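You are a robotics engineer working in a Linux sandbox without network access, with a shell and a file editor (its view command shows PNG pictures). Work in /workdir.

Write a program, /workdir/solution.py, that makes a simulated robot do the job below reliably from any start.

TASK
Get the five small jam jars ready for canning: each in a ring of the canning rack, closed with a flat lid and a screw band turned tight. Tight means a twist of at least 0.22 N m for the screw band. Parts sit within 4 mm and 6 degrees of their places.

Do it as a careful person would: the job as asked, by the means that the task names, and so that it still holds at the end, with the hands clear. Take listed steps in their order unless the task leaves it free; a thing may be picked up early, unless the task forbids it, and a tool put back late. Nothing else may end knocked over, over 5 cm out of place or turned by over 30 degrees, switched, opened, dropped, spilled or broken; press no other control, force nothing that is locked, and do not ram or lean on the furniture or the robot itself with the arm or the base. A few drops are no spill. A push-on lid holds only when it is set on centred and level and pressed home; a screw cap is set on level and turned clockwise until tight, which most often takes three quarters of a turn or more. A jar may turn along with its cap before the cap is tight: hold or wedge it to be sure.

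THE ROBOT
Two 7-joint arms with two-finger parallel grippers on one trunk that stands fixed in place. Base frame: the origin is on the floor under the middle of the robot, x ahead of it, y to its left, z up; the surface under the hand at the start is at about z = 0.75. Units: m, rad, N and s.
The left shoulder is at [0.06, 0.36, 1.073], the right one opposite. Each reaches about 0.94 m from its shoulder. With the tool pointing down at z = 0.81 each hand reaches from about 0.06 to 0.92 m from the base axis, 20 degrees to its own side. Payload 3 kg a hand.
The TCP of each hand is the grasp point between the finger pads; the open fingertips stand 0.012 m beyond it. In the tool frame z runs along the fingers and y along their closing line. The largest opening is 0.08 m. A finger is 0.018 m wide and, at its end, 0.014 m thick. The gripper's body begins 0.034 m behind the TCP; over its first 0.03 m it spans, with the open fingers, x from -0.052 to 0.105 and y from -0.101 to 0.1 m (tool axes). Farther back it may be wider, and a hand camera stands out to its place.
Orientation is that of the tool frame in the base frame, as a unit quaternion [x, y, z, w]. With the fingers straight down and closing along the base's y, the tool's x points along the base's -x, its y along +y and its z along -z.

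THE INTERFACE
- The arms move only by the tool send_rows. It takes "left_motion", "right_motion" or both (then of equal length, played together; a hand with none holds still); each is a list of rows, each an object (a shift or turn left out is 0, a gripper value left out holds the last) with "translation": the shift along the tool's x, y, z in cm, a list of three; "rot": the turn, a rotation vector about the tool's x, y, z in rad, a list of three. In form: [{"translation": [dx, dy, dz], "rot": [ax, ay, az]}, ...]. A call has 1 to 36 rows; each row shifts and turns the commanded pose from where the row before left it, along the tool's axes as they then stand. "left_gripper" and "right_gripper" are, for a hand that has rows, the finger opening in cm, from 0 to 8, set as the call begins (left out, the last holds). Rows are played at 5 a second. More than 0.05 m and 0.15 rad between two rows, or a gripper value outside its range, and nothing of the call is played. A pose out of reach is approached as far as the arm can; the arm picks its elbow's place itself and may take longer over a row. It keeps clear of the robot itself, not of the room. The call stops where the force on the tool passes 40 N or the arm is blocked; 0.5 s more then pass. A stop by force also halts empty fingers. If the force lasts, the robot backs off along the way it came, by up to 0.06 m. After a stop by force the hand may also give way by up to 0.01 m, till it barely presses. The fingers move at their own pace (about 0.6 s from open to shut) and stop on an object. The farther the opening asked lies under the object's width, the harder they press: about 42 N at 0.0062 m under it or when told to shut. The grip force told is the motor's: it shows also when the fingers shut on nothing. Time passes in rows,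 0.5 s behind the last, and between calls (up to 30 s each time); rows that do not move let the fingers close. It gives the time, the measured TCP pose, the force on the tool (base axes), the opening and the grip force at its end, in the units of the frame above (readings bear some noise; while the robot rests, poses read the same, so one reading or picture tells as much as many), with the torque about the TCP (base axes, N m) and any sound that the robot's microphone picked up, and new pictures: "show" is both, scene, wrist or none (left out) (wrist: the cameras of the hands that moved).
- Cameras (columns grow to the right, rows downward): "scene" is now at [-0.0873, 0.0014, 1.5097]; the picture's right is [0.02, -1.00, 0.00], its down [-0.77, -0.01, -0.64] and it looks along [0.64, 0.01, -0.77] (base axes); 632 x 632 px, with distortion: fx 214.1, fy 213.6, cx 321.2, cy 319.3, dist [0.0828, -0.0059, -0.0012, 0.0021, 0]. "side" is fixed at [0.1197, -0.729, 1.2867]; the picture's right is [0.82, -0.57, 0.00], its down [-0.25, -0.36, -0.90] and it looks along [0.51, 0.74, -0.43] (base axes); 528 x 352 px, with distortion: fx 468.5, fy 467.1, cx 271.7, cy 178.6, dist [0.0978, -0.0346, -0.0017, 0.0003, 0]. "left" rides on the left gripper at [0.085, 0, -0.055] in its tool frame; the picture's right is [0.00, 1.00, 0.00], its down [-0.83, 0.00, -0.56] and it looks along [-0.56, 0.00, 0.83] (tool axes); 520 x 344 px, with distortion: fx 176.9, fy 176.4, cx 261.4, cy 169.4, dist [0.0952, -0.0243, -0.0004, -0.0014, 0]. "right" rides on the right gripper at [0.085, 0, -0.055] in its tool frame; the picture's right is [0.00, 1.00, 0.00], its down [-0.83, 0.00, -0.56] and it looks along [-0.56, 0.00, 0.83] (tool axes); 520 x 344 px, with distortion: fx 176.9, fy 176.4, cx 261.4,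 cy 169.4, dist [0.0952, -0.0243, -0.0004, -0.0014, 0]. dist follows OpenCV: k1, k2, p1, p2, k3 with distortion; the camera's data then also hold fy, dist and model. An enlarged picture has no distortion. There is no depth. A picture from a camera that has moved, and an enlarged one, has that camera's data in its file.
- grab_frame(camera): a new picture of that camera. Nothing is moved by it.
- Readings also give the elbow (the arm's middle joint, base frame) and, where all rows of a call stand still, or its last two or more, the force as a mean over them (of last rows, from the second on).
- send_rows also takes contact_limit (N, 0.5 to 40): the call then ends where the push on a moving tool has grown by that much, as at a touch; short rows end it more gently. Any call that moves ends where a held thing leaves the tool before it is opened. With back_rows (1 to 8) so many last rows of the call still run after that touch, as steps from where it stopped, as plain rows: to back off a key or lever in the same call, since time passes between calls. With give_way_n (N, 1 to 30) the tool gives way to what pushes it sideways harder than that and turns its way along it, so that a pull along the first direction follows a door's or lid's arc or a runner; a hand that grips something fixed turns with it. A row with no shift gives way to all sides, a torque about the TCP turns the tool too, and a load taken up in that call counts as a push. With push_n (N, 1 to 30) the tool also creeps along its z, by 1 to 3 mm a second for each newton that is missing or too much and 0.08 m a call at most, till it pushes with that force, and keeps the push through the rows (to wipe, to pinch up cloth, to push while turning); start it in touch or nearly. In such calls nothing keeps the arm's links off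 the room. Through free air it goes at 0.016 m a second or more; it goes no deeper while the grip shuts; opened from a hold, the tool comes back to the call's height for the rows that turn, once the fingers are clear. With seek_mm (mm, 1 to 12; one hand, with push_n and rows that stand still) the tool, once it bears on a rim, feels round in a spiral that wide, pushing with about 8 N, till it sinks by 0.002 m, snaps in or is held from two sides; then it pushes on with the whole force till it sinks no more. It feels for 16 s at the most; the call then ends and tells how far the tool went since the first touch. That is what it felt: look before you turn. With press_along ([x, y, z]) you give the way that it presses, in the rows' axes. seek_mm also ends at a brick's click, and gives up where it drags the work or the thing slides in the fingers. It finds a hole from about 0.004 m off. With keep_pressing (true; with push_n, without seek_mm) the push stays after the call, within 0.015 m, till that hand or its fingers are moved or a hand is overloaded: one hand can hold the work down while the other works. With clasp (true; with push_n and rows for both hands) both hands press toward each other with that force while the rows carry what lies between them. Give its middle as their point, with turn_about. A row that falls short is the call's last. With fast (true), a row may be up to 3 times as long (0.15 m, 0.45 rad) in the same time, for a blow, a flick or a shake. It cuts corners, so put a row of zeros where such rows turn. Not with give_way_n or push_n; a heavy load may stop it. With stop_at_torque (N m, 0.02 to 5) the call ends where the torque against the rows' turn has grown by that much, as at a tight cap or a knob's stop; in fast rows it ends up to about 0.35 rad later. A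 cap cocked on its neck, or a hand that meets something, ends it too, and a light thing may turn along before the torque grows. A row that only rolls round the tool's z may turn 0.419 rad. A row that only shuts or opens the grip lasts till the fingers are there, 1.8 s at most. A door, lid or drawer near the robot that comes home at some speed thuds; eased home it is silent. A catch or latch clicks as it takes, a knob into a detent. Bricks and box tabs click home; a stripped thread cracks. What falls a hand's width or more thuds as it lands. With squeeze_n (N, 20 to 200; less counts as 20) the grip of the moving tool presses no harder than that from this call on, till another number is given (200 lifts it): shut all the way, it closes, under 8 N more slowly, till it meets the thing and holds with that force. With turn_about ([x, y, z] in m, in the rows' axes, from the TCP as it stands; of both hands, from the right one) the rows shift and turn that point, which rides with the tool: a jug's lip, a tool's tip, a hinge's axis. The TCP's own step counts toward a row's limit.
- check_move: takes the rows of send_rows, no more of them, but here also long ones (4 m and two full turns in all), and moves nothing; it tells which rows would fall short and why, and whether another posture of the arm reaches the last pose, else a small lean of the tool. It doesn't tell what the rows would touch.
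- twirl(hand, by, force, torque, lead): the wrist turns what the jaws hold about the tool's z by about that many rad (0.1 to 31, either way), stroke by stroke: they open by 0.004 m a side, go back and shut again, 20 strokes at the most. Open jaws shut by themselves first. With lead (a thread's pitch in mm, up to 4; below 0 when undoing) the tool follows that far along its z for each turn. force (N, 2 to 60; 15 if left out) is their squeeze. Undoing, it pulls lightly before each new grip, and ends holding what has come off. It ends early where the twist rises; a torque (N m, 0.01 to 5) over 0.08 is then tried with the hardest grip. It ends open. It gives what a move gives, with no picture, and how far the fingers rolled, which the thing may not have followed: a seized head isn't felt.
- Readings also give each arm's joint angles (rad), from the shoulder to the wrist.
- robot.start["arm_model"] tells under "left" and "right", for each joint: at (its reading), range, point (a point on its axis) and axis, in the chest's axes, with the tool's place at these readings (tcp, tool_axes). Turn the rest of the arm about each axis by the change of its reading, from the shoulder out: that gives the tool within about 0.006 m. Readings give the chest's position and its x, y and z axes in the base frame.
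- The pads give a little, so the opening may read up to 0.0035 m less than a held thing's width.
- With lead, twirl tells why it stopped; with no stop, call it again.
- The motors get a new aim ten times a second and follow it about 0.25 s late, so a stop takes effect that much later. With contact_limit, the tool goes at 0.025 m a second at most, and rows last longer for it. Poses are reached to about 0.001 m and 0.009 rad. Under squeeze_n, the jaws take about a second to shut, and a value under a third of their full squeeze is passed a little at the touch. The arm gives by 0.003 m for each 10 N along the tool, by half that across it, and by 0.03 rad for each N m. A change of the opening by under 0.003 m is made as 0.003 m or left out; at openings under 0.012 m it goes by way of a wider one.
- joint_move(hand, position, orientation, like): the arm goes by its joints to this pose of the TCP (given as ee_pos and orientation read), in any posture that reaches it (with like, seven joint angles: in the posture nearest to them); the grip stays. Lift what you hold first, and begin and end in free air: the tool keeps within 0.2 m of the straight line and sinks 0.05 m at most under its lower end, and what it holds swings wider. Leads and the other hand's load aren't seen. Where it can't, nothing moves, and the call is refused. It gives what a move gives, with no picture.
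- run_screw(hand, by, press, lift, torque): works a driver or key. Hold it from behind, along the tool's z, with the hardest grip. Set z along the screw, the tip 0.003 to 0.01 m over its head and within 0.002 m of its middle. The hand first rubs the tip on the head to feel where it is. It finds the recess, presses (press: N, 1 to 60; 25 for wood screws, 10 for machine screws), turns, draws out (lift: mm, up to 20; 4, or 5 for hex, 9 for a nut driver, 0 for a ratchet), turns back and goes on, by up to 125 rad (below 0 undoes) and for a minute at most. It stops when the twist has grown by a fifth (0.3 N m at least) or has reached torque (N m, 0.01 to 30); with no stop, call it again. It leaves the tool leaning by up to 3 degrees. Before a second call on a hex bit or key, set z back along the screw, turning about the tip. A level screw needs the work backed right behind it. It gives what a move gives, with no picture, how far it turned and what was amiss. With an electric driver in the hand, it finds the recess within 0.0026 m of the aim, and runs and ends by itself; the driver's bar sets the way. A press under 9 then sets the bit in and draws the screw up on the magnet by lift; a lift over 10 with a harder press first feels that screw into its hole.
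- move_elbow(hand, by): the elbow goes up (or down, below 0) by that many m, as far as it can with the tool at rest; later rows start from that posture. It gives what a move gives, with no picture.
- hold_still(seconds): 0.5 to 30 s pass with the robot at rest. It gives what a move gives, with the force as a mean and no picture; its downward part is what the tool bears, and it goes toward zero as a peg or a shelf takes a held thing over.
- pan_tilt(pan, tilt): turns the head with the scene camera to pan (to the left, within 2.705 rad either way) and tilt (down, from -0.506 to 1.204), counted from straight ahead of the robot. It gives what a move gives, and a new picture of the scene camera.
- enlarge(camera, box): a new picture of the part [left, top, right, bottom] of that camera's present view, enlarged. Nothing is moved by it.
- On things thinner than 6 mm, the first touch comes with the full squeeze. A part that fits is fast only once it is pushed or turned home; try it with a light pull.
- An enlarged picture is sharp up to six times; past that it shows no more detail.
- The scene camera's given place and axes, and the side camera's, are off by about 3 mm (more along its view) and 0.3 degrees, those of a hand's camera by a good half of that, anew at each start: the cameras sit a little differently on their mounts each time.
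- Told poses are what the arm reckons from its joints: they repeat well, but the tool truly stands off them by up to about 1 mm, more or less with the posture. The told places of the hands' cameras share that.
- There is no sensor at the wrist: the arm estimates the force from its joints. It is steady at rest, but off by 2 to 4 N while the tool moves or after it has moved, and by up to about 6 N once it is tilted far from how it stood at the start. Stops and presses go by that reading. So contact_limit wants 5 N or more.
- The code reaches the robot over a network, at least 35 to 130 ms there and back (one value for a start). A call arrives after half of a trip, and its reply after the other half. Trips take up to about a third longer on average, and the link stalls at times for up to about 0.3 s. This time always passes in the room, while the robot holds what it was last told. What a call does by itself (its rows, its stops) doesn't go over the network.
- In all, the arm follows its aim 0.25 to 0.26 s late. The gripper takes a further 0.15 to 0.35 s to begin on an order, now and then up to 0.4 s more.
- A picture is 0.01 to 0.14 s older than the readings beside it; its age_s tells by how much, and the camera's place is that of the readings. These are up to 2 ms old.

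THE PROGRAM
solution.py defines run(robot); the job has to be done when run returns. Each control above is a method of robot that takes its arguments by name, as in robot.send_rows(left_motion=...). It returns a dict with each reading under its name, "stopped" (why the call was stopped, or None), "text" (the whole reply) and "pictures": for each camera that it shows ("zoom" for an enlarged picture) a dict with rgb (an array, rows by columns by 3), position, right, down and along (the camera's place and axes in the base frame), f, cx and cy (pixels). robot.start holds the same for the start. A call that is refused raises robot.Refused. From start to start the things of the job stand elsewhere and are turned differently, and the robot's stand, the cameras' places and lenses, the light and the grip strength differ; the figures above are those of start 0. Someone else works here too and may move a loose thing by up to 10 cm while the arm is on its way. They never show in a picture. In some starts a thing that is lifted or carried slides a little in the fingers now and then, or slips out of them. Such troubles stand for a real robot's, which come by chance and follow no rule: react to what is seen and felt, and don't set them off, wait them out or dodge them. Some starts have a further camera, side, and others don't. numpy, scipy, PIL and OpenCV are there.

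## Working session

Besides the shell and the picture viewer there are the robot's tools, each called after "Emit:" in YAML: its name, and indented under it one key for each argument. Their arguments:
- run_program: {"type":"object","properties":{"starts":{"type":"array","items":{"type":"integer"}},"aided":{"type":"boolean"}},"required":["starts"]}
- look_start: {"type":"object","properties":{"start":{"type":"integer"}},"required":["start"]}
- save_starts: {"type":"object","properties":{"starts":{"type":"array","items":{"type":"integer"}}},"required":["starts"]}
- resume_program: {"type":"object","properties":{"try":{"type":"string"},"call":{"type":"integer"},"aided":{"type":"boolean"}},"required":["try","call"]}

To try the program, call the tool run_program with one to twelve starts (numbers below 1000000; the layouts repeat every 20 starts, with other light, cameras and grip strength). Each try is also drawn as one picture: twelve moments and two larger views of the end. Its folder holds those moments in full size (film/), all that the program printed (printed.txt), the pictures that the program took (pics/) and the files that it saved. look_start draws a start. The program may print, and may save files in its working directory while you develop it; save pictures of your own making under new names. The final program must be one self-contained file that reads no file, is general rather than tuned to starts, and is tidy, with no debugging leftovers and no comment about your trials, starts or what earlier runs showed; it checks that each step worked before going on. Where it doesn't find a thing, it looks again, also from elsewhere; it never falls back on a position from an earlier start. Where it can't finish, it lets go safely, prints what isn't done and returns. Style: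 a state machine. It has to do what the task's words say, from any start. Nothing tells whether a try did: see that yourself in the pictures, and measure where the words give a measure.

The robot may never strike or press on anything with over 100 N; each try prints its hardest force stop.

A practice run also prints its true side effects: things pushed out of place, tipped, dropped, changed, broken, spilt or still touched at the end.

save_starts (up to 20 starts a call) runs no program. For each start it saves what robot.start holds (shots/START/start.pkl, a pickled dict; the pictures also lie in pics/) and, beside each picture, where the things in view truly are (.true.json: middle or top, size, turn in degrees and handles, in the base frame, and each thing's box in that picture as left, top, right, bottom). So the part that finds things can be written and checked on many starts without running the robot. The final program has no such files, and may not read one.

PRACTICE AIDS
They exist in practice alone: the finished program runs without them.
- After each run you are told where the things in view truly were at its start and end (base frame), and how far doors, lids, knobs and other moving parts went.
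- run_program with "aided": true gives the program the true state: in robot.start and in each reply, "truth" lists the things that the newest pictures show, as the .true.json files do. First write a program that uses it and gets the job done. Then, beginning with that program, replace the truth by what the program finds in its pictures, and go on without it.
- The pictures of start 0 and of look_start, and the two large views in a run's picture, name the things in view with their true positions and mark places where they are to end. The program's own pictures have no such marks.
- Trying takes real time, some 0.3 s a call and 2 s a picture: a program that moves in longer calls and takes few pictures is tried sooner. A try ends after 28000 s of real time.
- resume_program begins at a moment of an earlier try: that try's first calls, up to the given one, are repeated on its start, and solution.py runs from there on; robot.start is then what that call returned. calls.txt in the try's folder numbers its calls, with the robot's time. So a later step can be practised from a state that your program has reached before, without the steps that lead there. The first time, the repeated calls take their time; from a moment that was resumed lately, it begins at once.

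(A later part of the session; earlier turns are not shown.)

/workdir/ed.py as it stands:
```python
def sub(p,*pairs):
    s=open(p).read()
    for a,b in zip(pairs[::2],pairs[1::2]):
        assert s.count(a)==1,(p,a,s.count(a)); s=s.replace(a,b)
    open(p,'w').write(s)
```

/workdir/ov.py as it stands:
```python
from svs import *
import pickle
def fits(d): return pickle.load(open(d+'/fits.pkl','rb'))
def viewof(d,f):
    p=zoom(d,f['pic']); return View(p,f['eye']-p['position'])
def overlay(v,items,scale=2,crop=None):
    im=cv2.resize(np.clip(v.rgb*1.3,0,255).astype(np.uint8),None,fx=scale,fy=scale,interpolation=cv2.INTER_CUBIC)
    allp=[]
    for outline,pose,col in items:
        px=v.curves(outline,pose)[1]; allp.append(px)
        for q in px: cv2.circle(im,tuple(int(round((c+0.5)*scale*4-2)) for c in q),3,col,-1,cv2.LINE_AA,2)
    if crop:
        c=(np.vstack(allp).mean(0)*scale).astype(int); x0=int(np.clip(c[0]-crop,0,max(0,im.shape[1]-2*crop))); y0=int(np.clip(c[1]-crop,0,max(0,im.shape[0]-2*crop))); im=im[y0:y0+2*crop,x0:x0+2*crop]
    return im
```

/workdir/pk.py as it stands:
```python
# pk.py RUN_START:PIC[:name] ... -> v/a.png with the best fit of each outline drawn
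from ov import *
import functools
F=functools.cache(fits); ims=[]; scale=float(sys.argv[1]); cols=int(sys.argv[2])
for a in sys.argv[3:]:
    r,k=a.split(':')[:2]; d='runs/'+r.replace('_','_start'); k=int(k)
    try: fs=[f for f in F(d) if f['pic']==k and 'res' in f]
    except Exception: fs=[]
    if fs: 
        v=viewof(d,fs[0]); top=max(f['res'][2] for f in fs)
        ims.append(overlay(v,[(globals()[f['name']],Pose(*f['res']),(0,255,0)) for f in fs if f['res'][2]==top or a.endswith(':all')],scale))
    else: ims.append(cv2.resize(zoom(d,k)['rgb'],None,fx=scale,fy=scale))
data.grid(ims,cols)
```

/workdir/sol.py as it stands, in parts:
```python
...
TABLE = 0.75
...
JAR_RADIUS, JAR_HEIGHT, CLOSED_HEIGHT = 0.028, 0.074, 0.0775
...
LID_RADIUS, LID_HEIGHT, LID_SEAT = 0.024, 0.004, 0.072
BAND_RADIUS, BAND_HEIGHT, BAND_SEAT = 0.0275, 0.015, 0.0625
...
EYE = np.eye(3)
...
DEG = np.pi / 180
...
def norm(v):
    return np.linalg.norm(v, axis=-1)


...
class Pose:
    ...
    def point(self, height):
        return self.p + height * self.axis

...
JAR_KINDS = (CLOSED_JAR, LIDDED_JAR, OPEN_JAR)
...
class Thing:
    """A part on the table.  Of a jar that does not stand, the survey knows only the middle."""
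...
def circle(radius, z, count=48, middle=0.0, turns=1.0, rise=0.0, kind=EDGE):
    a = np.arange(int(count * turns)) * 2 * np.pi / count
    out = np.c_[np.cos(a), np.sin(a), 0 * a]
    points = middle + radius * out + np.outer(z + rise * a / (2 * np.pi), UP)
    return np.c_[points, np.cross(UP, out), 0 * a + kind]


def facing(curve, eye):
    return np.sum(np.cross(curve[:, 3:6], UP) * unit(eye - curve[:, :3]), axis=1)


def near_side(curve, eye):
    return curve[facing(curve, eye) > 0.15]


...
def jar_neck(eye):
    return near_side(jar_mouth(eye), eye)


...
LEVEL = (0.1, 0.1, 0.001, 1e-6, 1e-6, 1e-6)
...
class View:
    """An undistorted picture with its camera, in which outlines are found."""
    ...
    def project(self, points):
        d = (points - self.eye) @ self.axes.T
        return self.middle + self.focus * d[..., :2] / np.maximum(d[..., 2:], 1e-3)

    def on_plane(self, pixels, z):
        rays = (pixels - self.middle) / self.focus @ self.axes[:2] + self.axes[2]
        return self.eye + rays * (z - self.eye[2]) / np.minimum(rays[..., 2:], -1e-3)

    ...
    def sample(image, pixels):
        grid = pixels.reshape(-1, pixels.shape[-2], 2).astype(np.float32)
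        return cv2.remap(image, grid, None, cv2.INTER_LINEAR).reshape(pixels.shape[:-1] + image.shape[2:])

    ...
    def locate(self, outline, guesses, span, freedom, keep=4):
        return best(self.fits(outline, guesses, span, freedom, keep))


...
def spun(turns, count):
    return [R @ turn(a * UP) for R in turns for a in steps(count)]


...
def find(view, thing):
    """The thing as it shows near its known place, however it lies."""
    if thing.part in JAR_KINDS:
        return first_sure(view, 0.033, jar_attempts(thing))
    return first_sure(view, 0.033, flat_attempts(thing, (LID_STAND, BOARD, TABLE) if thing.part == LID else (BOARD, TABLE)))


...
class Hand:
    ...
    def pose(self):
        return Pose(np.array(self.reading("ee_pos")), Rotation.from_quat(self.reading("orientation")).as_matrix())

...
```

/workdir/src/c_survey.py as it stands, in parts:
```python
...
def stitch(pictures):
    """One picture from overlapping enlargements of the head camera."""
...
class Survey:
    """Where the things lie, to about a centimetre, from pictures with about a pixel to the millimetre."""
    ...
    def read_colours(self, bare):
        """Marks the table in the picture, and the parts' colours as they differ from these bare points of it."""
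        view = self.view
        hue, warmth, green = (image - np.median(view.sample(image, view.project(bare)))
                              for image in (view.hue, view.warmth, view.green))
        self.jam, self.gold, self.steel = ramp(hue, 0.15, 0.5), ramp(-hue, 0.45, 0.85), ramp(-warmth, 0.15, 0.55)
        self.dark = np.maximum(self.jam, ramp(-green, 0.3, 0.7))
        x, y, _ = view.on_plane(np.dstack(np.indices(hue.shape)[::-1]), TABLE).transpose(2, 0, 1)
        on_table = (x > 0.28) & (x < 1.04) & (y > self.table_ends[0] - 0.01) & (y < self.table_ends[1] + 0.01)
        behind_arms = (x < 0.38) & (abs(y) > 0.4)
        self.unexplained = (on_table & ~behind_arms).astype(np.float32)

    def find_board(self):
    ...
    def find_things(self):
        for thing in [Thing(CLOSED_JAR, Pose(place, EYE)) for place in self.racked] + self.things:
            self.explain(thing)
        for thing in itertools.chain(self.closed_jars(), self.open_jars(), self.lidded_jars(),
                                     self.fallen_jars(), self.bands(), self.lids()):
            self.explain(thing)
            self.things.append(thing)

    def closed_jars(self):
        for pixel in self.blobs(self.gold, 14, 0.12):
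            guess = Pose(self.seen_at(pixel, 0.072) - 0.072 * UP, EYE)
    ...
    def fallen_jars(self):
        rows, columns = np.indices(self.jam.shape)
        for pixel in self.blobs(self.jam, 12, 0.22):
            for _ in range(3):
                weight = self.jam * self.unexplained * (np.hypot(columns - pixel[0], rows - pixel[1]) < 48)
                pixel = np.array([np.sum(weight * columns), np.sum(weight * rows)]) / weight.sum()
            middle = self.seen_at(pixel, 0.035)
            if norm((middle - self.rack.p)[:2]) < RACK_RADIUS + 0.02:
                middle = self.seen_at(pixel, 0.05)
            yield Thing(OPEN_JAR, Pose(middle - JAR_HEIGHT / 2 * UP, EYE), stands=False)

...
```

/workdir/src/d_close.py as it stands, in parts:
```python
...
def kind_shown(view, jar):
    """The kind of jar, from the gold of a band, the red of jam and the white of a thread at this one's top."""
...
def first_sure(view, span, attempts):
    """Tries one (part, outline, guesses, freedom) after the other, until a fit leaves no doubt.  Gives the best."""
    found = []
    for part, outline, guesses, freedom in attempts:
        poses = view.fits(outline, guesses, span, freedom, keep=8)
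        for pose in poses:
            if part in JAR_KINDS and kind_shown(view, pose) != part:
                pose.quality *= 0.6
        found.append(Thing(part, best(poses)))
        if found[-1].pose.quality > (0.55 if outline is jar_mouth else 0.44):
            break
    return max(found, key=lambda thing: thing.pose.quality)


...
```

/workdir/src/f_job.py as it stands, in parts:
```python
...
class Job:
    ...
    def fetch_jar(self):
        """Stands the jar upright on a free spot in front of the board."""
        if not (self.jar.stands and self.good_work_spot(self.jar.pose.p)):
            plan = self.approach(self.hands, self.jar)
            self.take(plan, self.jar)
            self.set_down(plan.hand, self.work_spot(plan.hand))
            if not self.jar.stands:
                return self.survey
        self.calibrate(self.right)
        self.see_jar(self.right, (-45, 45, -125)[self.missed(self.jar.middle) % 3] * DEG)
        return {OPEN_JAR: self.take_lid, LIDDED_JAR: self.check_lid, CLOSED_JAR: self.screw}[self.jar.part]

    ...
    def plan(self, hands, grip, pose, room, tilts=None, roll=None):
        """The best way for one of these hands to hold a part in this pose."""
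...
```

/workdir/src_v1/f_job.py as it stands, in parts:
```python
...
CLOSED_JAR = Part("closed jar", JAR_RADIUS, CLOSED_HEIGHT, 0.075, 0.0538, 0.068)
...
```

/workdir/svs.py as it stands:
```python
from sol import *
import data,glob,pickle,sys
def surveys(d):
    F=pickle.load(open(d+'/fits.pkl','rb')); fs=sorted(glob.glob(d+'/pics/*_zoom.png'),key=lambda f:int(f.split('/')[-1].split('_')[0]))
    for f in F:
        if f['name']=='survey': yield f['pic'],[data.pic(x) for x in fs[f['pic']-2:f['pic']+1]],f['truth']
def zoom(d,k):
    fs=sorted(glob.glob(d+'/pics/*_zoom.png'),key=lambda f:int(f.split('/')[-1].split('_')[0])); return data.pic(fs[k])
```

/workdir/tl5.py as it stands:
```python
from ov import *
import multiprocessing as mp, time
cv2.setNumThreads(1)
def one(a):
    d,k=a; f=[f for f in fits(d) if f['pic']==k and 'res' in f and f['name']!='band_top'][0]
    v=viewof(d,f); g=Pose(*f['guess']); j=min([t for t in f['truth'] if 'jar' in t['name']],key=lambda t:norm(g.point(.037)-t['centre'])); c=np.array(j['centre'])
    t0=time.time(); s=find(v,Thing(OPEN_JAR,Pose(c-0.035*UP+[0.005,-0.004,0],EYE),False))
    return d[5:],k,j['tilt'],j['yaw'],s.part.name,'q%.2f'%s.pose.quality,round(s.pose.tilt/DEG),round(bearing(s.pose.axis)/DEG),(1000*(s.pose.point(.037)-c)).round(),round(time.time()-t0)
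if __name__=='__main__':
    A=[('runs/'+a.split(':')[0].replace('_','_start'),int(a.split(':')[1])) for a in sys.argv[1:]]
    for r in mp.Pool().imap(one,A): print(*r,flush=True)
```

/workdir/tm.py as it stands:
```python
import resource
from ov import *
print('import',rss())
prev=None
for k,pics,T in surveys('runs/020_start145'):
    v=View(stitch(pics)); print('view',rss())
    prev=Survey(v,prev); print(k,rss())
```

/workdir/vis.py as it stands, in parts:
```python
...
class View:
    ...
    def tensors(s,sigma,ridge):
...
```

```bash
cd /workdir && sed -n 1,24p runs/020_start150/printed.txt | cut -c1-170; echo; sed -n 33,40p runs/020_start150/printed.txt | cut -c1-200;  sed -n 80,92p runs/020_start150/printed.txt | cut -c1-220; echo ---142; sed -n 318,333p runs/020_start142/printed.txt | cut -c1-150;  sed -n 344,385p runs/020_start142/printed.txt | cut -c1-150
```

```text
== survey #0 t0
    #1 t2 joint_move left p[319.9,579.9,1000.2] q-0.1 
    #2 t3 joint_move right p[319.8,-579.8,1000.] q-0.1 
  survey pic2 rack[706.6,-13.2] q0.44 racked0 O:(64,19 q58) (76,17 q68) (77,40 q76) (79,27 q72) (44,-6 q0) B:(68,-45 q50) (74,-19 q41) (61,-34 q46) (62,-23 q44) (77,-48 q
== fetch_jar #6 t4
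  plan open jar right tilt0 roll-43 cost0.21 stretch0.405
    #7 t17 joint_move right p[442.8,-57.8,940.2] q0.1 
    #8 t18 r n3 gripper=7.4 p[443.2,-58.8,891.7] F[0.2, -0.5, -0.7] w74.0 q0.1,-0.0 
  fit pic3 jar_mouth q0.19 p[448.7,-74.4,749.1] tilt4.8 
  fit pic3 lidded_top q0.18 p[441.4,-72.8,748.3] tilt11.0 
  fit pic3 closed_top q0.17 p[427.6,-83.4,756.3] tilt2.5 
  fit pic3 jar_mouth q0.20 p[421.6,-68.5,759.5] tilt18.7 
  fit pic3 closed_top q0.24 p[414.8,-69.1,757.4] tilt17.7 
  fit pic3 jar_side q0.45 p[412.8,-60.4,772.3] tilt87.0 
  fit pic3 closed_side q0.31 p[479.9,-63.9,776.7] tilt93.9 
  fit pic3 jar_side q0.59 p[477.8,-63.3,776.9] tilt90.5 
  plan open jar right tilt66 roll-88 cost1.80 stretch0.343
    #10 t29 r n4  p[442.7,-58.4,939.9] F[0.8, 0.3, -0.7] w74.0 q0.1,-0.0 
    #11 t32 joint_move right p[427.9,-61.4,940.4] q0.3 
    #12 t34 r n4 gripper=7.4 p[388.4,-71.9,861.1] F[-0.5, 0.8, -0.4] w74.0 q1.9,1.5 
    #13 t35 r n3 gripper=7.4 p[408.9,-66.1,817.6] F[-0.8, -0.1, -1.6] w74.0 q2.2,1.5 
    #14 t38 r n11 contact_limit=7.0 p[427.,-61.3,777.2] F[-1.5, 0.1, 0.4] w74.0 q2.3,1.6 
    #15 t39 r n1  p[428.1,-61.2,775.9] F[-1.1, -0.7, 0.0] w74.0 q2.3,1.6 
    #16 t40 r n1 gripper=0.0 p[428.1,-61.3,776.4] F[0.1, 0.1, -0.5] w55.5 q2.3,1.6 

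== recover #23 t57
    #24 t58 r n1 gripper=8.0 p[409.6,-17.2,883.9] F[0.7, -0.2, -1.1] w80.0 q2.3,2.1 
    #25 t58 r n3  p[406.,-25.5,899.6] F[0.8, -0.6, -2.1] w80.0 q2.0,2.1  right hand out of reach, approached as far as the arm can: row 2 (row 2: joint 7 at its en right hand out of reach, approached 
== survey #25 t58
    #26 t60 r n2  p[405.5,-25.9,902.6] F[1.1, 0.5, -2.0] w80.0 q1.9,2.1  right hand out of reach, approached as far as the arm can: row 2 (row 2: joint 7 at its en right hand out of reach, approached 
    #27 t64 joint_move right p[319.8,-579.7,1000.] q-0.1 
  survey pic6 rack[706.5,-13.4] q0.46 racked0 O:(41,0 q70) (64,19 q60) (76,16 q69) (77,40 q76) (79,27 q72) B:(68,-45 q50) (74,-19 q42) (61,-34 q45) (62,-23 q42) (77,-48 q52) l:(53,-40 q55) (53,-25 q56
== fetch_jar #30 t64
Trouble: the fingers did not shut on the band
== recover #57 t110
    #58 t112 r n1 gripper=0.8 p[616.7,-229.2,777.1] F[-0.5, -0.9, 0.3] w8.0 q-0.2,-0.1 
    #59 t113 r n3  p[616.8,-229.1,826.6] F[0.5, -2.0, -1.7] w8.0 q-0.3,-0.1 
== survey #59 t113
    #60 t115 r n6  p[616.7,-229.4,939.8] F[0.0, -1.7, 0.1] w8.0 q-0.3,-0.0 
    #61 t118 joint_move right p[319.8,-580.5,1000.3] q-0.1 
  survey pic16 rack[706.6,-13.3] q0.44 racked0 L:(40,0 q44) O:(64,19 q59) (76,17 q69) (77,40 q76) (79,27 q72) B:(74,-19 q41) (61,-34 q48) (68,-45 q49) (77,-48 q52) (69,-27 q43) l:(53,-40 q54) (53,-33 q51) (53,-25 q56) (5
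== fetch_jar #64 t118
    #65 t127 joint_move right p[403.6,3.4,940.3] q0.2 
    #66 t128 r n3 gripper=8.0 p[403.4,2.1,873.6] F[-0.7, -1.9, -1.1] w80.0 q0.2,0.0 
  fit pic17 lidded_top q0.65 p[411.,-1.,750.4] tilt0.3 
== check_lid #67 t128
---142
    #261 t482 r n1  p[409.8,-49.7,837.5] F[0.2, -0.9, -0.2] w46.4 q0.1,-0.8 
    #262 t483 r n1  p[408.9,-48.9,837.4] F[-0.6, 0.1, -0.7] w46.4 q0.1,-0.8 
    #263 t484 r n1 gripper=6.2 p[409.4,-49.3,837.4] F[-0.6, -0.6, -0.8] w61.6 q0.1,-0.8 
== check_lid #263 t484
    #264 t484 r n1 gripper=6.2 p[409.,-49.9,874.5] F[0.0, -0.3, -0.5] w61.6 q0.2,-0.8 
  fit pic43 lid_top q0.59 p[410.2,-48.4,822.2] tilt0.3 
  fit pic43 jar_neck q0.94 p[409.9,-49.,750.1] tilt0.0 
== take_band #265 t484
  plan band right tilt0 roll-91 cost0.41 stretch0.658
    #266 t490 r n19 gripper=6.6 p[770.9,-153.5,846.2] F[-0.4, -0.7, -0.3] w65.6 q-0.3,0.7 
  fit pic44 band_top q0.69 p[776.8,-150.8,763.3] tilt0.1 
  plan band right tilt0 roll-91 cost0.33 stretch0.665
    #268 t491 r n3 gripper=6.6 p[777.5,-150.8,800.1] F[0.1, -0.1, -0.1] w65.6 q-0.2,0.7 
    #269 t493 r n6 contact_limit=7.0 p[776.1,-150.4,777.5] F[0.3, -1.5, -0.5] w65.6 q-0.2,0.7 
    #270 t495 r n1 gripper=0.0 p[776.2,-150.6,777.4] F[0.2, -1.6, -0.4] w53.2 q-0.2,0.7 
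    #271 t496 r n3  p[776.5,-151.1,801.7] F[0.3, -1.1, -1.1] w53.2 q-0.2,0.7 
== recover #277 t510
    #278 t518 r n36  p[770.7,-148.8,867.6] F[-0.2, 0.1, -0.2] w53.2 q-0.3,0.6 
    #279 t520 r n5  p[775.7,-150.4,796.2] F[-0.3, -0.6, -1.5] w53.2 q-0.3,0.7 
    #280 t522 r n36 contact_limit=7.0 p[776.1,-150.3,777.9] F[0.4, -0.2, 0.7] w53.2 q-0.3,0.7 stopped in row 7 (right hand): TOUCH, as far along as th
    #281 t523 r n34 contact_limit=7.0 p[775.9,-150.2,777.4] F[0.3, -0.5, -2.0] w53.2 q-0.3,0.7 stopped in row 3 (right hand): TOUCH, as far along as t
    #282 t524 r n1 gripper=6.9 p[776.,-150.2,777.4] F[0.1, -0.6, -2.0] w69.2 q-0.3,0.7 
    #283 t526 r n3  p[776.1,-150.8,827.4] F[-0.2, -0.7, -0.1] w69.2 q-0.3,0.7 
== survey #283 t526
    #284 t527 r n6  p[776.2,-150.,940.1] F[-0.2, -0.3, -0.7] w69.2 q-0.3,0.7 
    #285 t531 joint_move right p[319.7,-579.8,1000.2] q-0.1 
  survey pic48 rack[703.6,78.2] q0.39 racked2 L:(41,-5 q37) O:(74,56 q0) (62,55 q0) B:(77,-30 q50) (77,-15 q43) (74,-39 q61) l:(54,-31 q71) (54,-24 q7
== fetch_jar #288 t531
    #289 t538 joint_move right p[406.9,-49.2,940.1] q0.1 
    #290 t540 r n3 gripper=8.0 p[407.5,-50.9,874.] F[-0.3, -0.8, 0.0] w80.0 q0.1,0.0 
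  fit pic49 lidded_top q0.63 p[409.7,-48.5,750.1] tilt0.1 
== check_lid #291 t540
    #292 t541 r n1 gripper=6.2 p[409.5,-48.8,874.] F[-0.1, -0.2, -0.7] w62.0 q0.1,0.0 
  fit pic50 lid_top q0.63 p[409.7,-48.8,822.1] tilt0.2 
  fit pic50 jar_neck q0.87 p[409.3,-49.6,750.1] tilt0.0 
== take_band #293 t541
  plan band right tilt0 roll-71 cost0.37 stretch0.657
    #294 t545 r n12 gripper=6.6 p[770.3,-152.2,847.] F[0.7, -1.0, -0.9] w66.0 q-0.2,0.4 
  fit pic51 band_top q0.72 p[776.3,-150.,763.1] tilt0.1 
  plan band right tilt0 roll-71 cost0.33 stretch0.664
    #296 t547 r n3 gripper=6.6 p[776.2,-149.7,799.6] F[1.0, 0.4, -1.0] w66.0 q-0.2,0.4 
    #297 t549 r n6 contact_limit=7.0 p[776.5,-150.,776.5] F[-0.2, -1.7, -1.4] w66.0 q-0.2,0.4 
    #298 t550 r n1 gripper=0.0 p[776.6,-149.9,776.6] F[-0.3, -1.5, -1.4] w53.6 q-0.2,0.4 
    #299 t552 r n3  p[776.4,-150.,801.7] F[-0.1, -0.4, -0.7] w53.6 q-0.2,0.4 
== put_band #299 t552
    #300 t559 r n36  p[408.1,-50.8,888.5] F[-0.1, 0.1, -1.4] w53.2 q0.6,-3.1 
    #301 t560 r n1  p[408.2,-50.9,888.4] F[0.0, 0.1, -1.3] w53.2 q0.6,-3.1 
  fit pic52 band_top q0.65 p[409.3,-50.1,875.1] tilt0.7 
  inhand band p[1.4,0.2,13.3] was[0.2,0.,14.6] tilt[0.1 0.1 0. ]
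  fit pic52 jar_neck q0.69 p[409.4,-49.7,750.2] tilt0.0 
    #303 t562 r n4  p[408.7,-50.9,842.3] F[0.2, 0.7, -0.2] w53.2 q0.5,-2.9 
    #304 t564 r n10 contact_limit=6.0 p[408.6,-50.7,833.3] F[0.7, -0.9, 0.4] w53.4 q0.5,-2.9 stopped in row 7 (right hand): TOUCH, as far along as the
    #305 t572 r n35 push_n=10.0 p[412.2,-49.6,829.9] F[2.2, 1.0, 7.7] w53.2 q-0.2,1.4 
    #306 t573 r n1  p[411.1,-50.7,830.] F[2.1, -0.2, 2.9] w53.2 q-0.2,1.4 
    #307 t574 r n1 gripper=6.6 p[411.,-50.9,828.4] F[0.4, -0.7, -0.4] w66.2 q-0.2,1.4 
== screw #307 t574
    #308 t575 r n1 gripper=6.6 p[409.1,-49.7,862.5] F[0.5, -0.3, -1.1] w66.2 q-0.3,1.5 
    #309 t578 r n12  p[408.9,-49.9,862.4] F[-0.7, 0.2, 0.1] w66.2 q0.2,-3.1 
```

```bash
cd /workdir && echo ---146; sed -n 2,30p runs/020_start146/printed.txt | cut -c1-150; sed -n 41,50p runs/020_start146/printed.txt | cut -c1-200; echo ---154; grep -n "survey pic" runs/020_start154/printed.txt | cut -c1-200; sed -n 255,270p runs/020_start154/printed.txt | cut -c1-150
```

```text
---146
    #1 t2 joint_move left p[319.4,580.5,1000.2] q-0.1 
    #2 t4 joint_move right p[319.4,-580.,1000.3] q-0.1 
  survey pic2 rack[710.1,-33.] q0.46 racked0 O:(62,34 q69) (63,17 q62) (71,34 q63) (73,14 q54) (43,15 q0) B:(66,-47 q46) (61,-32 q58) (77,-50 q51) (77
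== fetch_jar #6 t6
  plan open jar left tilt0 roll45 cost0.17 stretch0.349
    #7 t18 joint_move left p[433.4,145.1,939.8] q0.1 
    #8 t20 l n3 gripper=7.4 p[432.8,146.,892.3] F[0.9, -0.1, -0.4] w74.0 q0.1,-0.0 
  fit pic3 jar_mouth q0.21 p[421.2,159.3,750.7] tilt2.7 
  fit pic3 lidded_top q0.21 p[411.6,150.3,753.6] tilt6.7 
  fit pic3 closed_top q0.17 p[427.,157.5,746.8] tilt3.5 
  fit pic3 jar_mouth q0.20 p[434.,159.2,752.5] tilt11.9 
  fit pic3 closed_top q0.20 p[402.6,157.1,753.9] tilt14.9 
  fit pic3 jar_side q0.29 p[414.4,140.8,778.2] tilt90.5 
  fit pic3 closed_side q0.26 p[406.4,140.1,770.9] tilt86.0 
  fit pic3 jar_side q0.60 p[486.5,147.7,773.7] tilt90.2 
  plan open jar left tilt66 roll80 cost1.77 stretch0.309
    #10 t28 l n4  p[432.3,145.9,939.9] F[1.1, -0.9, 0.4] w74.0 q0.1,-0.0 
    #11 t31 joint_move left p[436.5,144.,940.2] q-0.1 
    #12 t33 l n4 gripper=7.4 p[397.3,149.3,858.9] F[0.2, -0.7, 1.7] w74.0 q1.7,1.3 
    #13 t35 l n3 gripper=7.4 p[417.8,146.2,814.9] F[0.1, -0.9, 1.8] w74.0 q2.1,1.3 
    #14 t38 l n11 contact_limit=7.0 p[436.5,144.1,773.7] F[-0.1, -0.8, 2.1] w74.0 q2.3,1.4 
    #15 t39 l n1 gripper=0.0 p[436.5,144.,773.8] F[0.9, -0.4, 1.4] w55.0 q2.3,1.4 
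    #16 t40 l n3  p[436.1,144.1,798.1] F[0.7, 0.3, -3.3] w55.0 q2.2,1.4 
    #17 t44 l n12  p[410.7,-50.3,850.1] F[1.5, 1.3, -2.2] w55.0 q2.6,0.6 
    #18 t48 l n18  p[410.6,-49.2,820.7] F[-0.3, 2.0, -4.2] w55.0 q2.5,0.5 
    #19 t50 l n10 contact_limit=6.0 p[410.3,-50.5,801.4] F[-0.1, 1.4, -3.0] w55.0 q2.5,0.5 stopped in row 9 (left hand): TOUCH, as far along as the to
    #20 t51 l n1 gripper=7.4 p[410.3,-50.5,801.4] F[-0.1, 1.6, -2.6] w74.0 q2.5,0.5 
    #21 t52 l n3  p[410.7,-4.7,822.] F[1.0, 2.1, -2.4] w74.0 q2.4,0.4 
    #22 t57 l n18  p[320.3,580.3,999.7] F[-1.2, -1.0, 0.3] w74.0 q2.1,0.1 
== recover #26 t66
    #27 t69 r n1 gripper=8.0 p[410.6,-50.4,873.7] F[0.0, 0.1, 2.4] w80.0 q0.1,-2.3 
    #28 t70 r n3  p[410.4,-50.4,923.8] F[0.0, 1.1, -0.2] w80.0 q0.1,-2.4 
== survey #28 t70
    #29 t71 r n2  p[410.6,-50.5,940.2] F[-1.1, -0.3, 0.2] w80.0 q0.1,-2.4 
    #30 t74 joint_move right p[320.,-580.4,999.8] q-0.1 
  survey pic7 rack[710.1,-33.] q0.46 racked0 O:(48,-1 q67) (62,34 q67) (63,17 q62) (71,35 q64) (73,14 q52) B:(66,-47 q45) (61,-32 q60) (77,-50 q53) (64,-24 q59) (78,-23 q37) l:(54,-42 q57) (54,-27 q66
== fetch_jar #33 t74
  plan open jar right tilt0 roll-45 cost0.23 stretch0.460
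    #34 t85 joint_move right p[478.1,-13.7,939.9] q-0.2 
---154
4:  survey pic2 rack[727.4,128.4] q0.41 racked0 O:(57,30 q65) (67,32 q59) (64,48 q71) (77,46 q56) (82,30 q72) B:(77,-3 q33) (69,-32 q47) (66,-19 q68) (76,-13 q50) (69,-4 q38) l:(55,-25 q80) (56,5 q59)
150:  survey pic22 rack[727.1,128.3] q0.40 racked1 O:(67,32 q59) (64,48 q70) (77,46 q55) (82,30 q73) B:(69,-32 q44) (77,-3 q40) (66,-19 q68) (76,-13 q49) l:(55,-25 q79) (56,-3 q62) (55,-18 q73) (56,-1
300:  survey pic37 rack[727.2,128.3] q0.40 racked1 C:(41,-4 q39) O:(64,48 q70) (77,46 q55) (82,30 q73) B:(69,-32 q47) (77,-3 q32) (76,-13 q51) l:(55,-25 q78) (56,-10 q68) (55,-18 q72)
367:  survey pic46 rack[727.,128.3] q0.38 racked2 O:(64,48 q70) (77,46 q55) (82,30 q73) B:(69,-32 q45) (77,-3 q39) (76,-13 q50) l:(55,-25 q78) (56,-10 q68) (55,-18 q72)
504:  survey pic62 rack[727.2,128.3] q0.35 racked3 O:(64,48 q70) (77,46 q54) B:(69,-32 q45) (76,-13 q50) l:(55,-25 q79) (55,-18 q72)
639:  survey pic78 rack[727.,128.3] q0.34 racked4 O:(77,46 q54) B:(76,-13 q49) l:(55,-25 q78)
773:  survey pic94 rack[724.2,127.8] q0.28 racked5
    #212 t396 r n10 contact_limit=6.0 p[412.9,-46.5,825.8] F[0.1, 0.4, -1.7] w54.0 q-0.3,-1.6 stopped in row 10 (right hand): TOUCH, as far along as t
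    #213 t398 r n1 gripper=6.8 p[413.3,-46.4,825.7] F[-0.6, 0.1, 0.0] w68.1 q-0.3,-1.6 
    #214 t399 r n3  p[413.9,-46.5,875.5] F[-1.3, -0.6, -0.7] w68.1 q-0.3,-1.5 
== rack #214 t399
  plan closed jar left tilt0 roll48 cost0.32 stretch0.626
    #215 t400 r n4  p[413.8,-46.8,940.2] F[-0.4, -1.1, -0.5] w68.1 q-0.3,-1.4 
    #216 t404 joint_move right p[320.,-580.3,1000.] q-0.1 
    #217 t408 l n19 gripper=8.0 p[698.1,137.8,987.6] F[-1.9, -2.3, -1.5] w79.9 q-0.7,-0.2 
  fit pic33 rack_plate q0.67 p[734.2,123.7,761.8] tilt0.0 
  plan closed jar left tilt0 roll38 cost0.33 stretch0.634
  plan closed jar left tilt0 roll34 cost0.23 stretch0.452
    #219 t412 l n9 gripper=6.8 p[411.8,-45.7,897.3] F[-1.7, 0.2, -2.5] w68.1 q-0.6,-0.4 
  fit pic34 closed_top q0.38 p[413.4,-45.2,750.8] tilt0.6 
  fit pic34 jar_mouth q0.20 p[417.7,-46.4,752.9] tilt2.5 
  fit pic34 lidded_top q0.23 p[428.2,-42.3,751.8] tilt10.4 
  fit pic34 jar_mouth q0.25 p[409.3,-35.8,752.3] tilt13.6 
```

```bash
cd /workdir && python3 pk.py 1.2 3 020_154:34 020_154:35 020_154:39 020_142:43 020_142:45 020_142:52; python3 - <<'E'
from ov import *
d='runs/020_start154'
for f in fits(d):
    if f['pic']==34 and f['name']=='closed_top':
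        v=viewof(d,f); jar=Pose(*f['res']); eye=jar.R.T@(v.eye-jar.p)
        band=[near_side(circle(0.027, BAND_SEAT + BAND_HEIGHT / 2, 24), eye),circle(0.0232, CLOSED_HEIGHT, 24)]
        for b in band: print(v.sample(v.hue,v.project(b[:,:3]@jar.R.T+jar.p)).round(2), v.sample(v.rgb,v.project(b[:,:3]@jar.R.T+jar.p)).mean(0))
        break
E
```

```text
[-0.55 -0.7  -0.93 -0.91 -0.85 -0.74 -0.72] [91.95801  47.508648  7.839007]
[-0.72 -0.76 -0.76 -0.83 -0.87 -0.84 -0.88 -0.91 -0.95 -0.85 -0.84 -0.84
 -0.84 -0.81 -0.82 -0.89 -0.85 -0.95 -0.92 -0.89 -0.89 -0.84 -0.84 -0.82] [85.765465 60.75069  14.969727]
```

View /workdir/v/a.png

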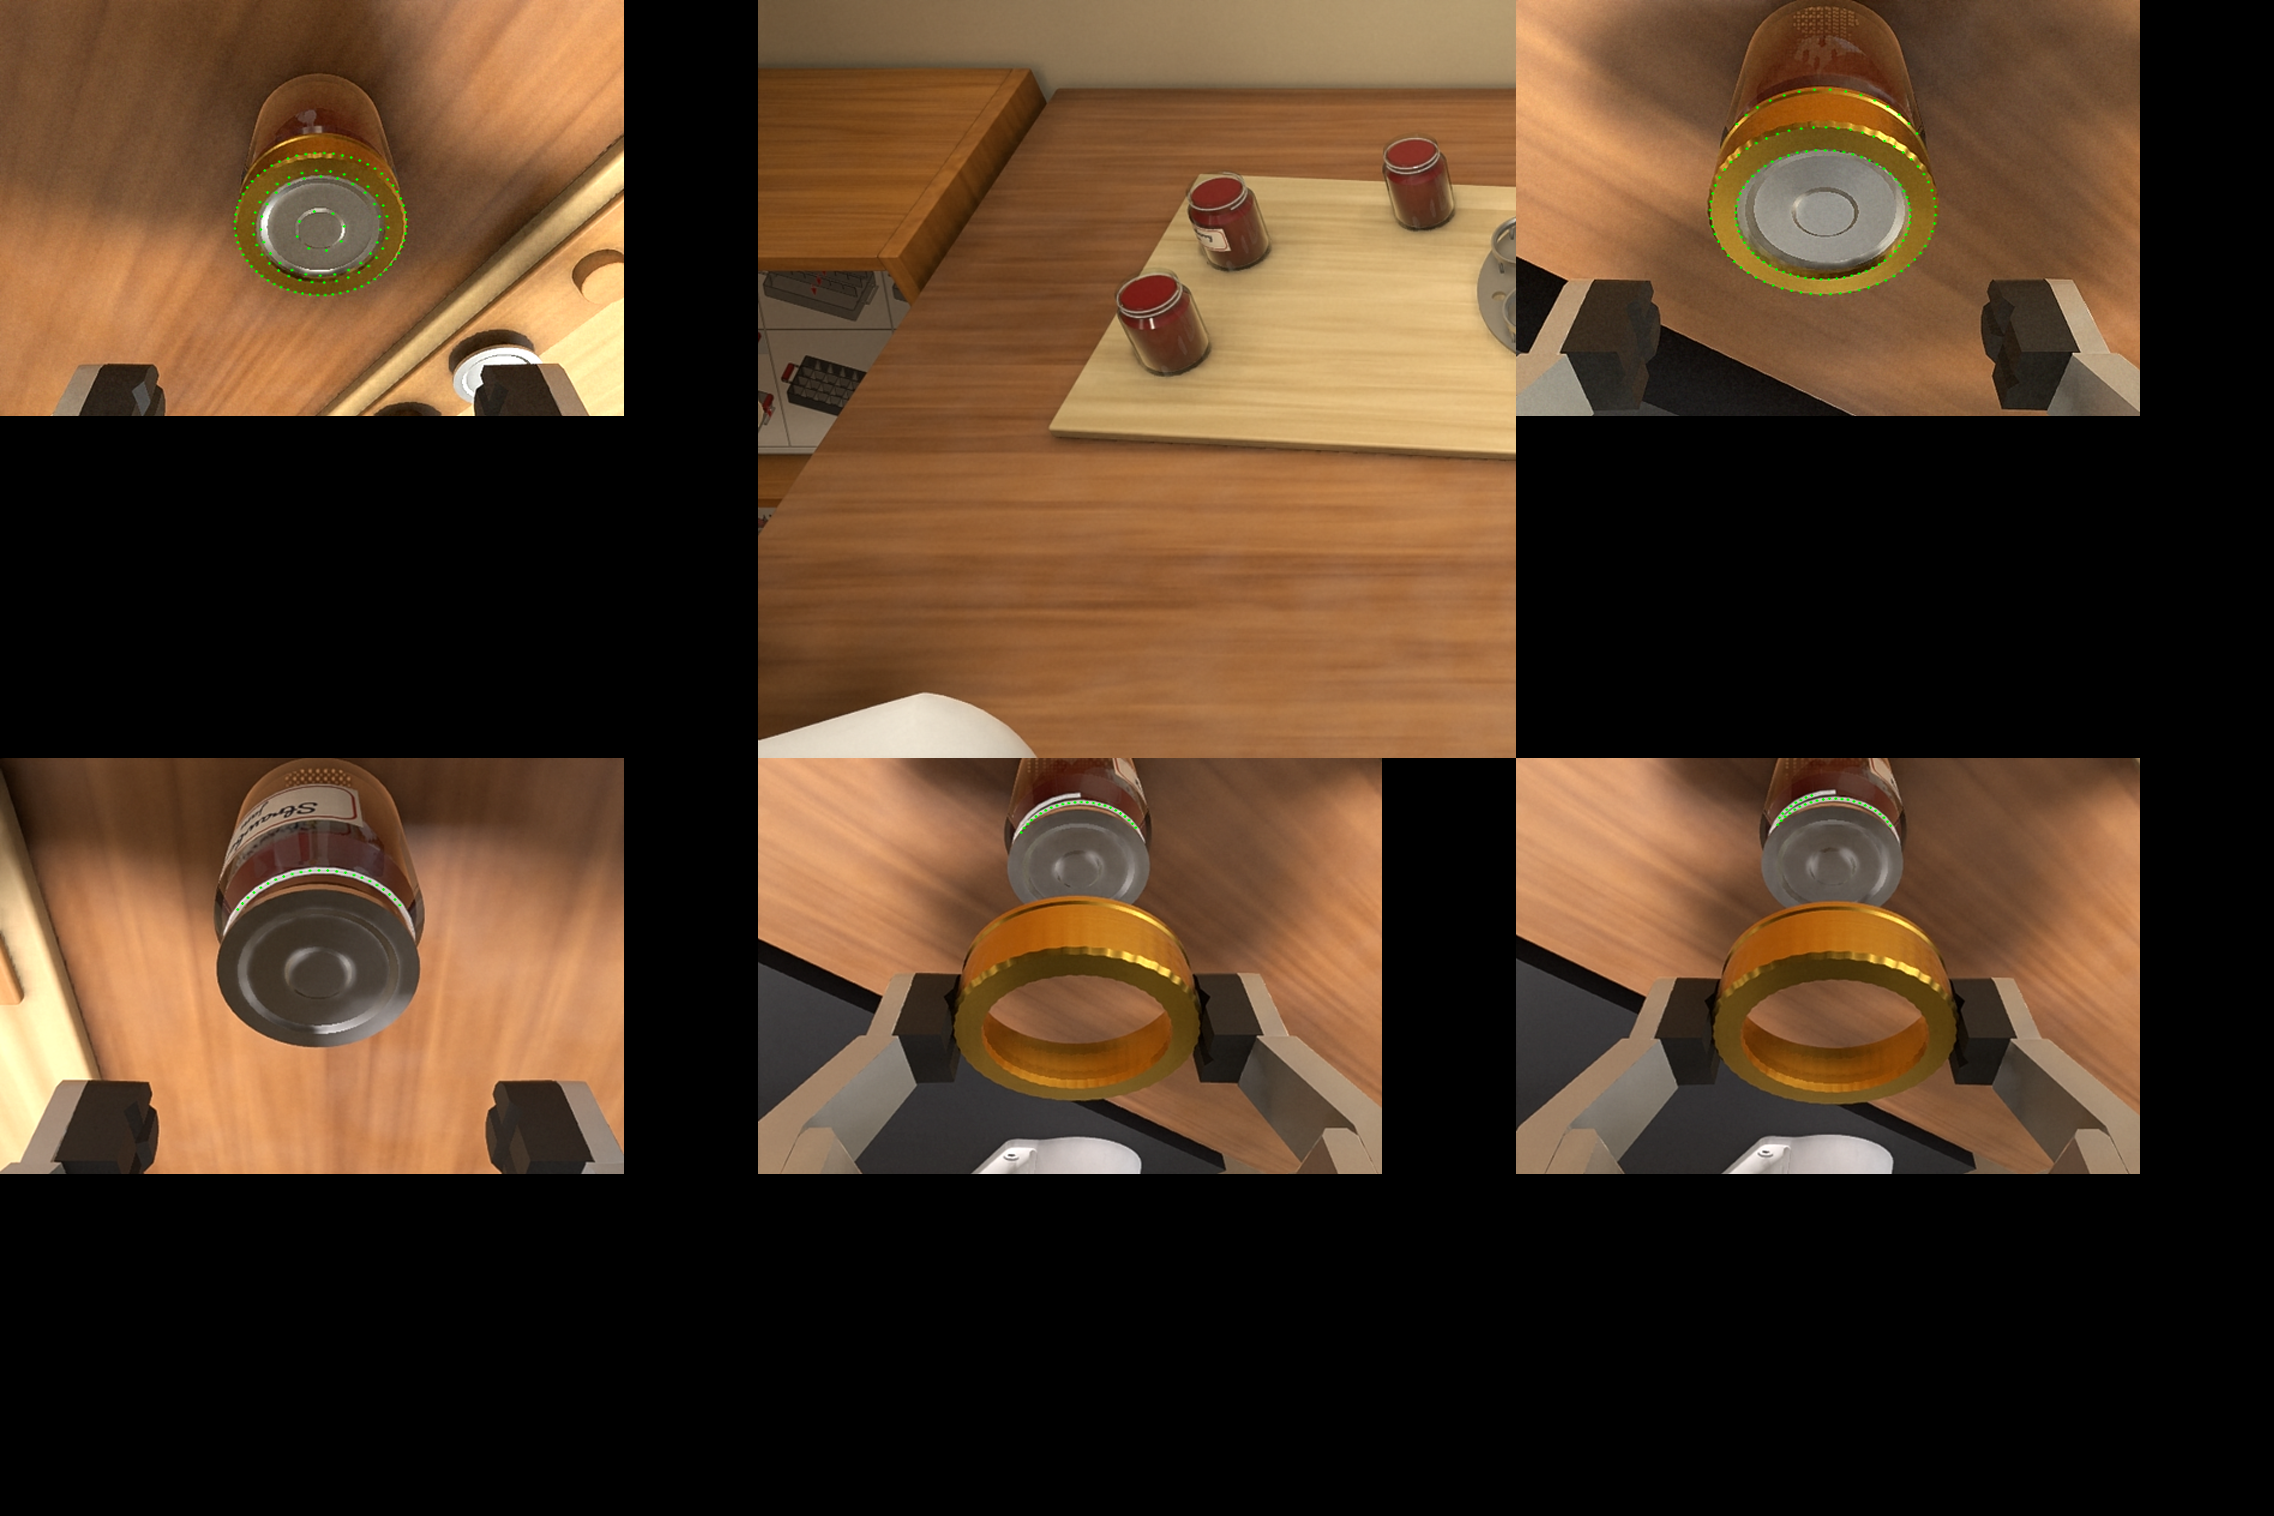

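```bash
cd /workdir && cat > tn1.py <<'E'
# neck fit when the band hovers: as now, against neck + lid rim
from ov import *
import glob, multiprocessing as mp
cv2.setNumThreads(1)
def rim(eye):
    c=circle(LID_RADIUS,LID_SEAT+LID_HEIGHT,72); return c[facing(c,eye)>-0.2]
def both(eye): return np.vstack([jar_neck(eye),rim(eye)])
def one(d):
    try: F=fits(d)
    except Exception: return []
    out=[]
    for a,f in zip(F,F[1:]):
        if a['name']=='band_top' and f['name']=='jar_neck' and a['pic']==f['pic'] and f.get('truth'):
            G=Pose(*f['guess']); v=viewof(d,f)
            j=min([t for t in f['truth'] if 'jar' in t['name']],key=lambda t:norm(G.point(.037)-t['centre'])); c=np.array(j['centre'])
            b=min([t for t in f['truth'] if 'band' in t['name']],key=lambda t:norm(Pose(*a['res']).point(.0075)-t['centre']))
            be=Pose(*a['res']).point(.0075)-b['centre']
            r=[Pose(*f['res']),v.locate(both,[Pose(G.p,R) for R in spun([EYE],12)],0.012,LEVEL),v.locate(both,[Pose(G.p,R) for R in spun([EYE],18)],0.012,LEVEL,keep=8),v.locate(jar_neck,[Pose(G.p,R) for R in spun([EYE],18)],0.012,LEVEL,keep=9)]
            out.append([d[5:],f['pic']]+[(x.quality,*(1000*(x.p-c)[:2]),*(1000*(x.p-c-be)[:2])) for x in r])
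    return out
if __name__=='__main__':
    R=sum(mp.Pool().map(one,sorted(glob.glob('runs/01[789]_start*')),1),[])
    A=np.array([r[2:] for r in R]); print(len(A))
    for k in range(A.shape[1]):
        print(k,'q',np.percentile(A[:,k,0],[0,5,50]).round(2),'err',np.percentile(norm(A[:,k,1:3]),[50,90,98,100]).round(2),'rel',np.percentile(norm(A[:,k,3:5]),[50,90,98,100]).round(2))
    d='runs/020_start142'
    for f in fits(d):
        if f['pic'] in(45,52) and f['name']=='jar_neck':
            G=Pose(*f['guess']); x=viewof(d,f).locate(both,[Pose(G.p,R) for R in spun([EYE],18)],0.012,LEVEL,keep=8); print(f['res'][0]*1000,x.p*1000,x.quality)
E
time python3 tn1.py; grep -E "^    #(1[0-9]|2[0-4]) " runs/020_start141/printed.txt | cut -c1-120
```

```text
87
0 q [0.48 0.56 0.82] err [0.79 1.57 2.36 3.7 ] rel [0.65 1.34 3.02 3.71]
1 q [0.28 0.35 0.51] err [0.92 1.86 2.63 2.97] rel [0.71 1.32 2.03 2.75]
2 q [0.28 0.38 0.52] err [0.92 1.92 2.67 2.99] rel [0.77 1.28 2.11 2.77]
3 q [0.49 0.57 0.82] err [0.88 1.6  2.29 3.79] rel [0.68 1.17 2.89 3.8 ]
[408.85054308 -50.35716622 750.12947088] [409.9661419  -48.99075904 750.35514915] 0.5133744720961357
[409.40500455 -49.71210317 750.2016622 ] [409.61137738 -49.28166872 750.32567057] 0.4742293235276813
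    #10 t29 l n4  p[446.5,296.8,940.1] F[0.1, -1.7, -2.1] w74.0 q0.3,-0.1 
    #11 t32 joint_move left p[437.2,303.1,940.4] q-0.0 
    #12 t33 l n4 gripper=7.4 p[398.2,292.,861.4] F[0.2, -1.4, -0.4] w74.0 q0.4,1.9 
    #13 t34 l n3 gripper=7.4 p[418.9,298.7,817.8] F[0.6, -3.2, -1.5] w74.0 q0.6,2.1 
    #14 t37 l n11 contact_limit=7.0 p[437.2,302.2,777.1] F[-0.6, -0.4, -2.0] w74.0 q0.7,2.0 
    #15 t39 l n1 gripper=0.0 p[437.3,302.3,777.2] F[-0.3, -0.6, -1.8] w55.4 q0.7,2.0 
    #16 t40 l n3  p[436.9,303.1,801.9] F[0.8, -1.4, -3.7] w55.4 q0.8,2.0 
    #17 t44 l n16  p[410.4,-0.5,850.4] F[0.1, -0.3, -2.9] w55.4 q1.0,1.4 
    #18 t48 l n18  p[410.,0.7,819.7] F[-0.9, -0.1, -2.0] w55.4 q1.0,1.6 
    #19 t51 l n10 contact_limit=6.0 p[410.2,-0.2,799.6] F[-1.5, -0.2, -0.1] w55.4 q1.0,1.5 stopped in row 10 (left hand)
    #20 t52 l n1 gripper=7.4 p[410.2,-0.2,799.6] F[-1.9, -0.2, -0.4] w74.4 q1.0,1.5 
    #21 t53 l n3  p[409.4,46.,819.8] F[-2.9, -0.8, -1.5] w74.4 q1.0,1.5 
    #22 t57 l n18  p[319.9,579.7,1000.5] F[-1.1, -1.8, -0.1] w74.4 q2.0,0.2 
    #23 t63 joint_move left p[320.2,579.6,1000.1] q-0.1 
    #24 t66 joint_move right p[409.9,0.2,939.7] q0.2 
real	0m22.020s
user	0m41.132s
sys	0m0.732s
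```

```bash
cd /workdir && python3 - <<'E'
from ed import sub
sub('src/d_close.py',
'''        for pose in poses:
            if part in JAR_KINDS and kind_shown(view, pose) != part:
                pose.quality *= 0.6
''','''        for pose in poses:
            shown = kind_shown(view, pose) if part in JAR_KINDS else part
            if shown != part:   # gold is unmistakable, the other colours may be lost in glare or shadow
                pose.quality *= 0.0 if shown == CLOSED_JAR else 0.6
''')
sub('src/f_job.py','''            if not self.jar.stands:
                return self.survey
''','''            if abs(plan.tilt) > 45 * DEG:
                return self.survey
''')
sub('src/c_survey.py',
'''        x, y, _ = view.on_plane(np.dstack(np.indices(hue.shape)[::-1]), TABLE).transpose(2, 0, 1)
''','''        rows, columns = np.mgrid[1:hue.shape[0]:3, 1:hue.shape[1]:3]
        x, y, _ = view.on_plane(np.dstack([columns, rows]), TABLE).transpose(2, 0, 1)
''',
'''        self.unexplained = (on_table & ~behind_arms).astype(np.float32)
''','''        self.unexplained = cv2.resize(np.float32(on_table & ~behind_arms), hue.shape[::-1], interpolation=cv2.INTER_NEAREST)
''',
'''            self.things.append(thing)

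    def closed_jars''','''            self.things.append(thing)
        self.view.tensors.clear()

    def closed_jars''',
'''        rows, columns = np.indices(self.jam.shape)
''','''        rows, columns = np.indices(self.jam.shape, sparse=True)
''')
E
./build.sh dev.py; python3 tm.py | grep -v view; python3 tl5.py 020_154:34 019_122:120; cat ts2.py | head -40
```

```text
import (78, 78)
2 (276, 163)
22 (335, 262)
38 (335, 204)
54 (335, 251)
70 (335, 204)
86 (338, 221)
from svs import *
def check(s,T):
    C=lambda n:[np.array(t['centre']) for t in T if n in t['name']]
    jars,lids,bands,rack=C('jar'),C('lid'),C('band'),C('rack')[0]
    on=lambda p,L:any(norm(p-q)<0.045 for q in L)
    want=dict(C=[],L=[],O=[],B=[b for b in bands if not on(b,jars)],l=[l for l in lids if not on(l,jars)],R=[])
    for j in jars: want['R' if on(j,bands) and abs(norm((j-rack)[:2])-0.074)<0.005 and j[2]<0.805 else 'C' if on(j,bands) else 'L' if on(j,lids) else 'O'].append(j)
    got=dict(R=[p+0.037*UP for p in s.racked],**{n:[t.middle for t in s.all(p)] for n,p in (('C', CLOSED_JAR), ('L', LIDDED_JAR), ('O', OPEN_JAR), ('B', BAND), ('l', LID))})
    out=[]
    for n in want:
        out+=[f'miss {n}{p.round(2)}' for p in want[n] if not any(norm((p-q)[:2])<0.03 for q in got[n])]
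        out+=[f'false {n}{p.round(2)}' for p in got[n] if not any(norm((p-q)[:2])<0.03 for q in want[n])]
    return out
if __name__=='__main__':
  for d in sys.argv[1:]:
    known=None; ok=0
    for k,P,T in surveys(d):
        s=Survey(View(stitch(P)),known); known=s; o=check(s,T)
        if o: print(d[5:],k,'rackq%.2f'%s.rack.quality,*o)
        else: ok+=1
    print(d,'ok',ok)multiprocessing.pool.RemoteTraceback: 
"""
Traceback (most recent call last):
  File "/workdir/tl5.py", line 6, in one
    v=viewof(d,f); g=Pose(*f['guess']); j=min([t for t in f['truth'] if 'jar' in t['name']],key=lambda t:norm(g.point(.037)-t['centre'])); c=np.array(j['centre'])
                                                          ~^^^^^^^^^
TypeError: 'NoneType' object is not iterable
"""

The above exception was the direct cause of the following exception:

Traceback (most recent call last):
  File "/workdir/tl5.py", line 11, in <module>
    for r in mp.Pool().imap(one,A): print(*r,flush=True)
             ~~~~~~~~~~~~~~^^^^^^^
TypeError: 'NoneType' object is not iterable
```

```bash
cd /workdir && python3 - <<'E'
import tracemalloc
from ov import *
d='runs/020_start154'
f=[f for f in fits(d) if f['pic']==34][0]
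s=find(viewof(d,f),Thing(CLOSED_JAR,Pose(np.array([.413,-.046,.75]),EYE))); print(s.part.name,s.pose.quality,s.pose.p)
tracemalloc.start()
M=lambda n:(print(n,[x//2**20 for x in tracemalloc.get_traced_memory()]),tracemalloc.reset_peak())
k,pics,T=next(surveys('runs/020_start145')); M('load')
p=stitch(pics); M('stitch'); v=View(p); del p; M('view')
for n in ('read_colours','find_board','find_rack','filled_rings'):
    def w(f,n=n):
        def g(*a):
            r=f(*a); M(n+str(list(v.tensors))) if n!='filled_rings' else 0; return r
        return g
    setattr(Survey,n,w(getattr(Survey,n)))
class D(dict):
    def clear(s): print(list(s)); M('things'); dict.clear(s)
v.tensors=D()
s=Survey(v); M('end')
E
```

```text
closed jar 0.5160712074400193 [ 0.4128209  -0.0468889   0.74984491]
load [3, 4]
stitch [14, 45]
view [40, 51]
read_colours[] [58, 77]
find_board[] [58, 68]
find_rack[(np.float64(0.0), 0.8)] [69, 185]
[(np.float64(0.0), 0.8), (np.float64(1.0), 1.0), (np.float64(1.0), 0.8)]
things [91, 120]
end [58, 91]
```

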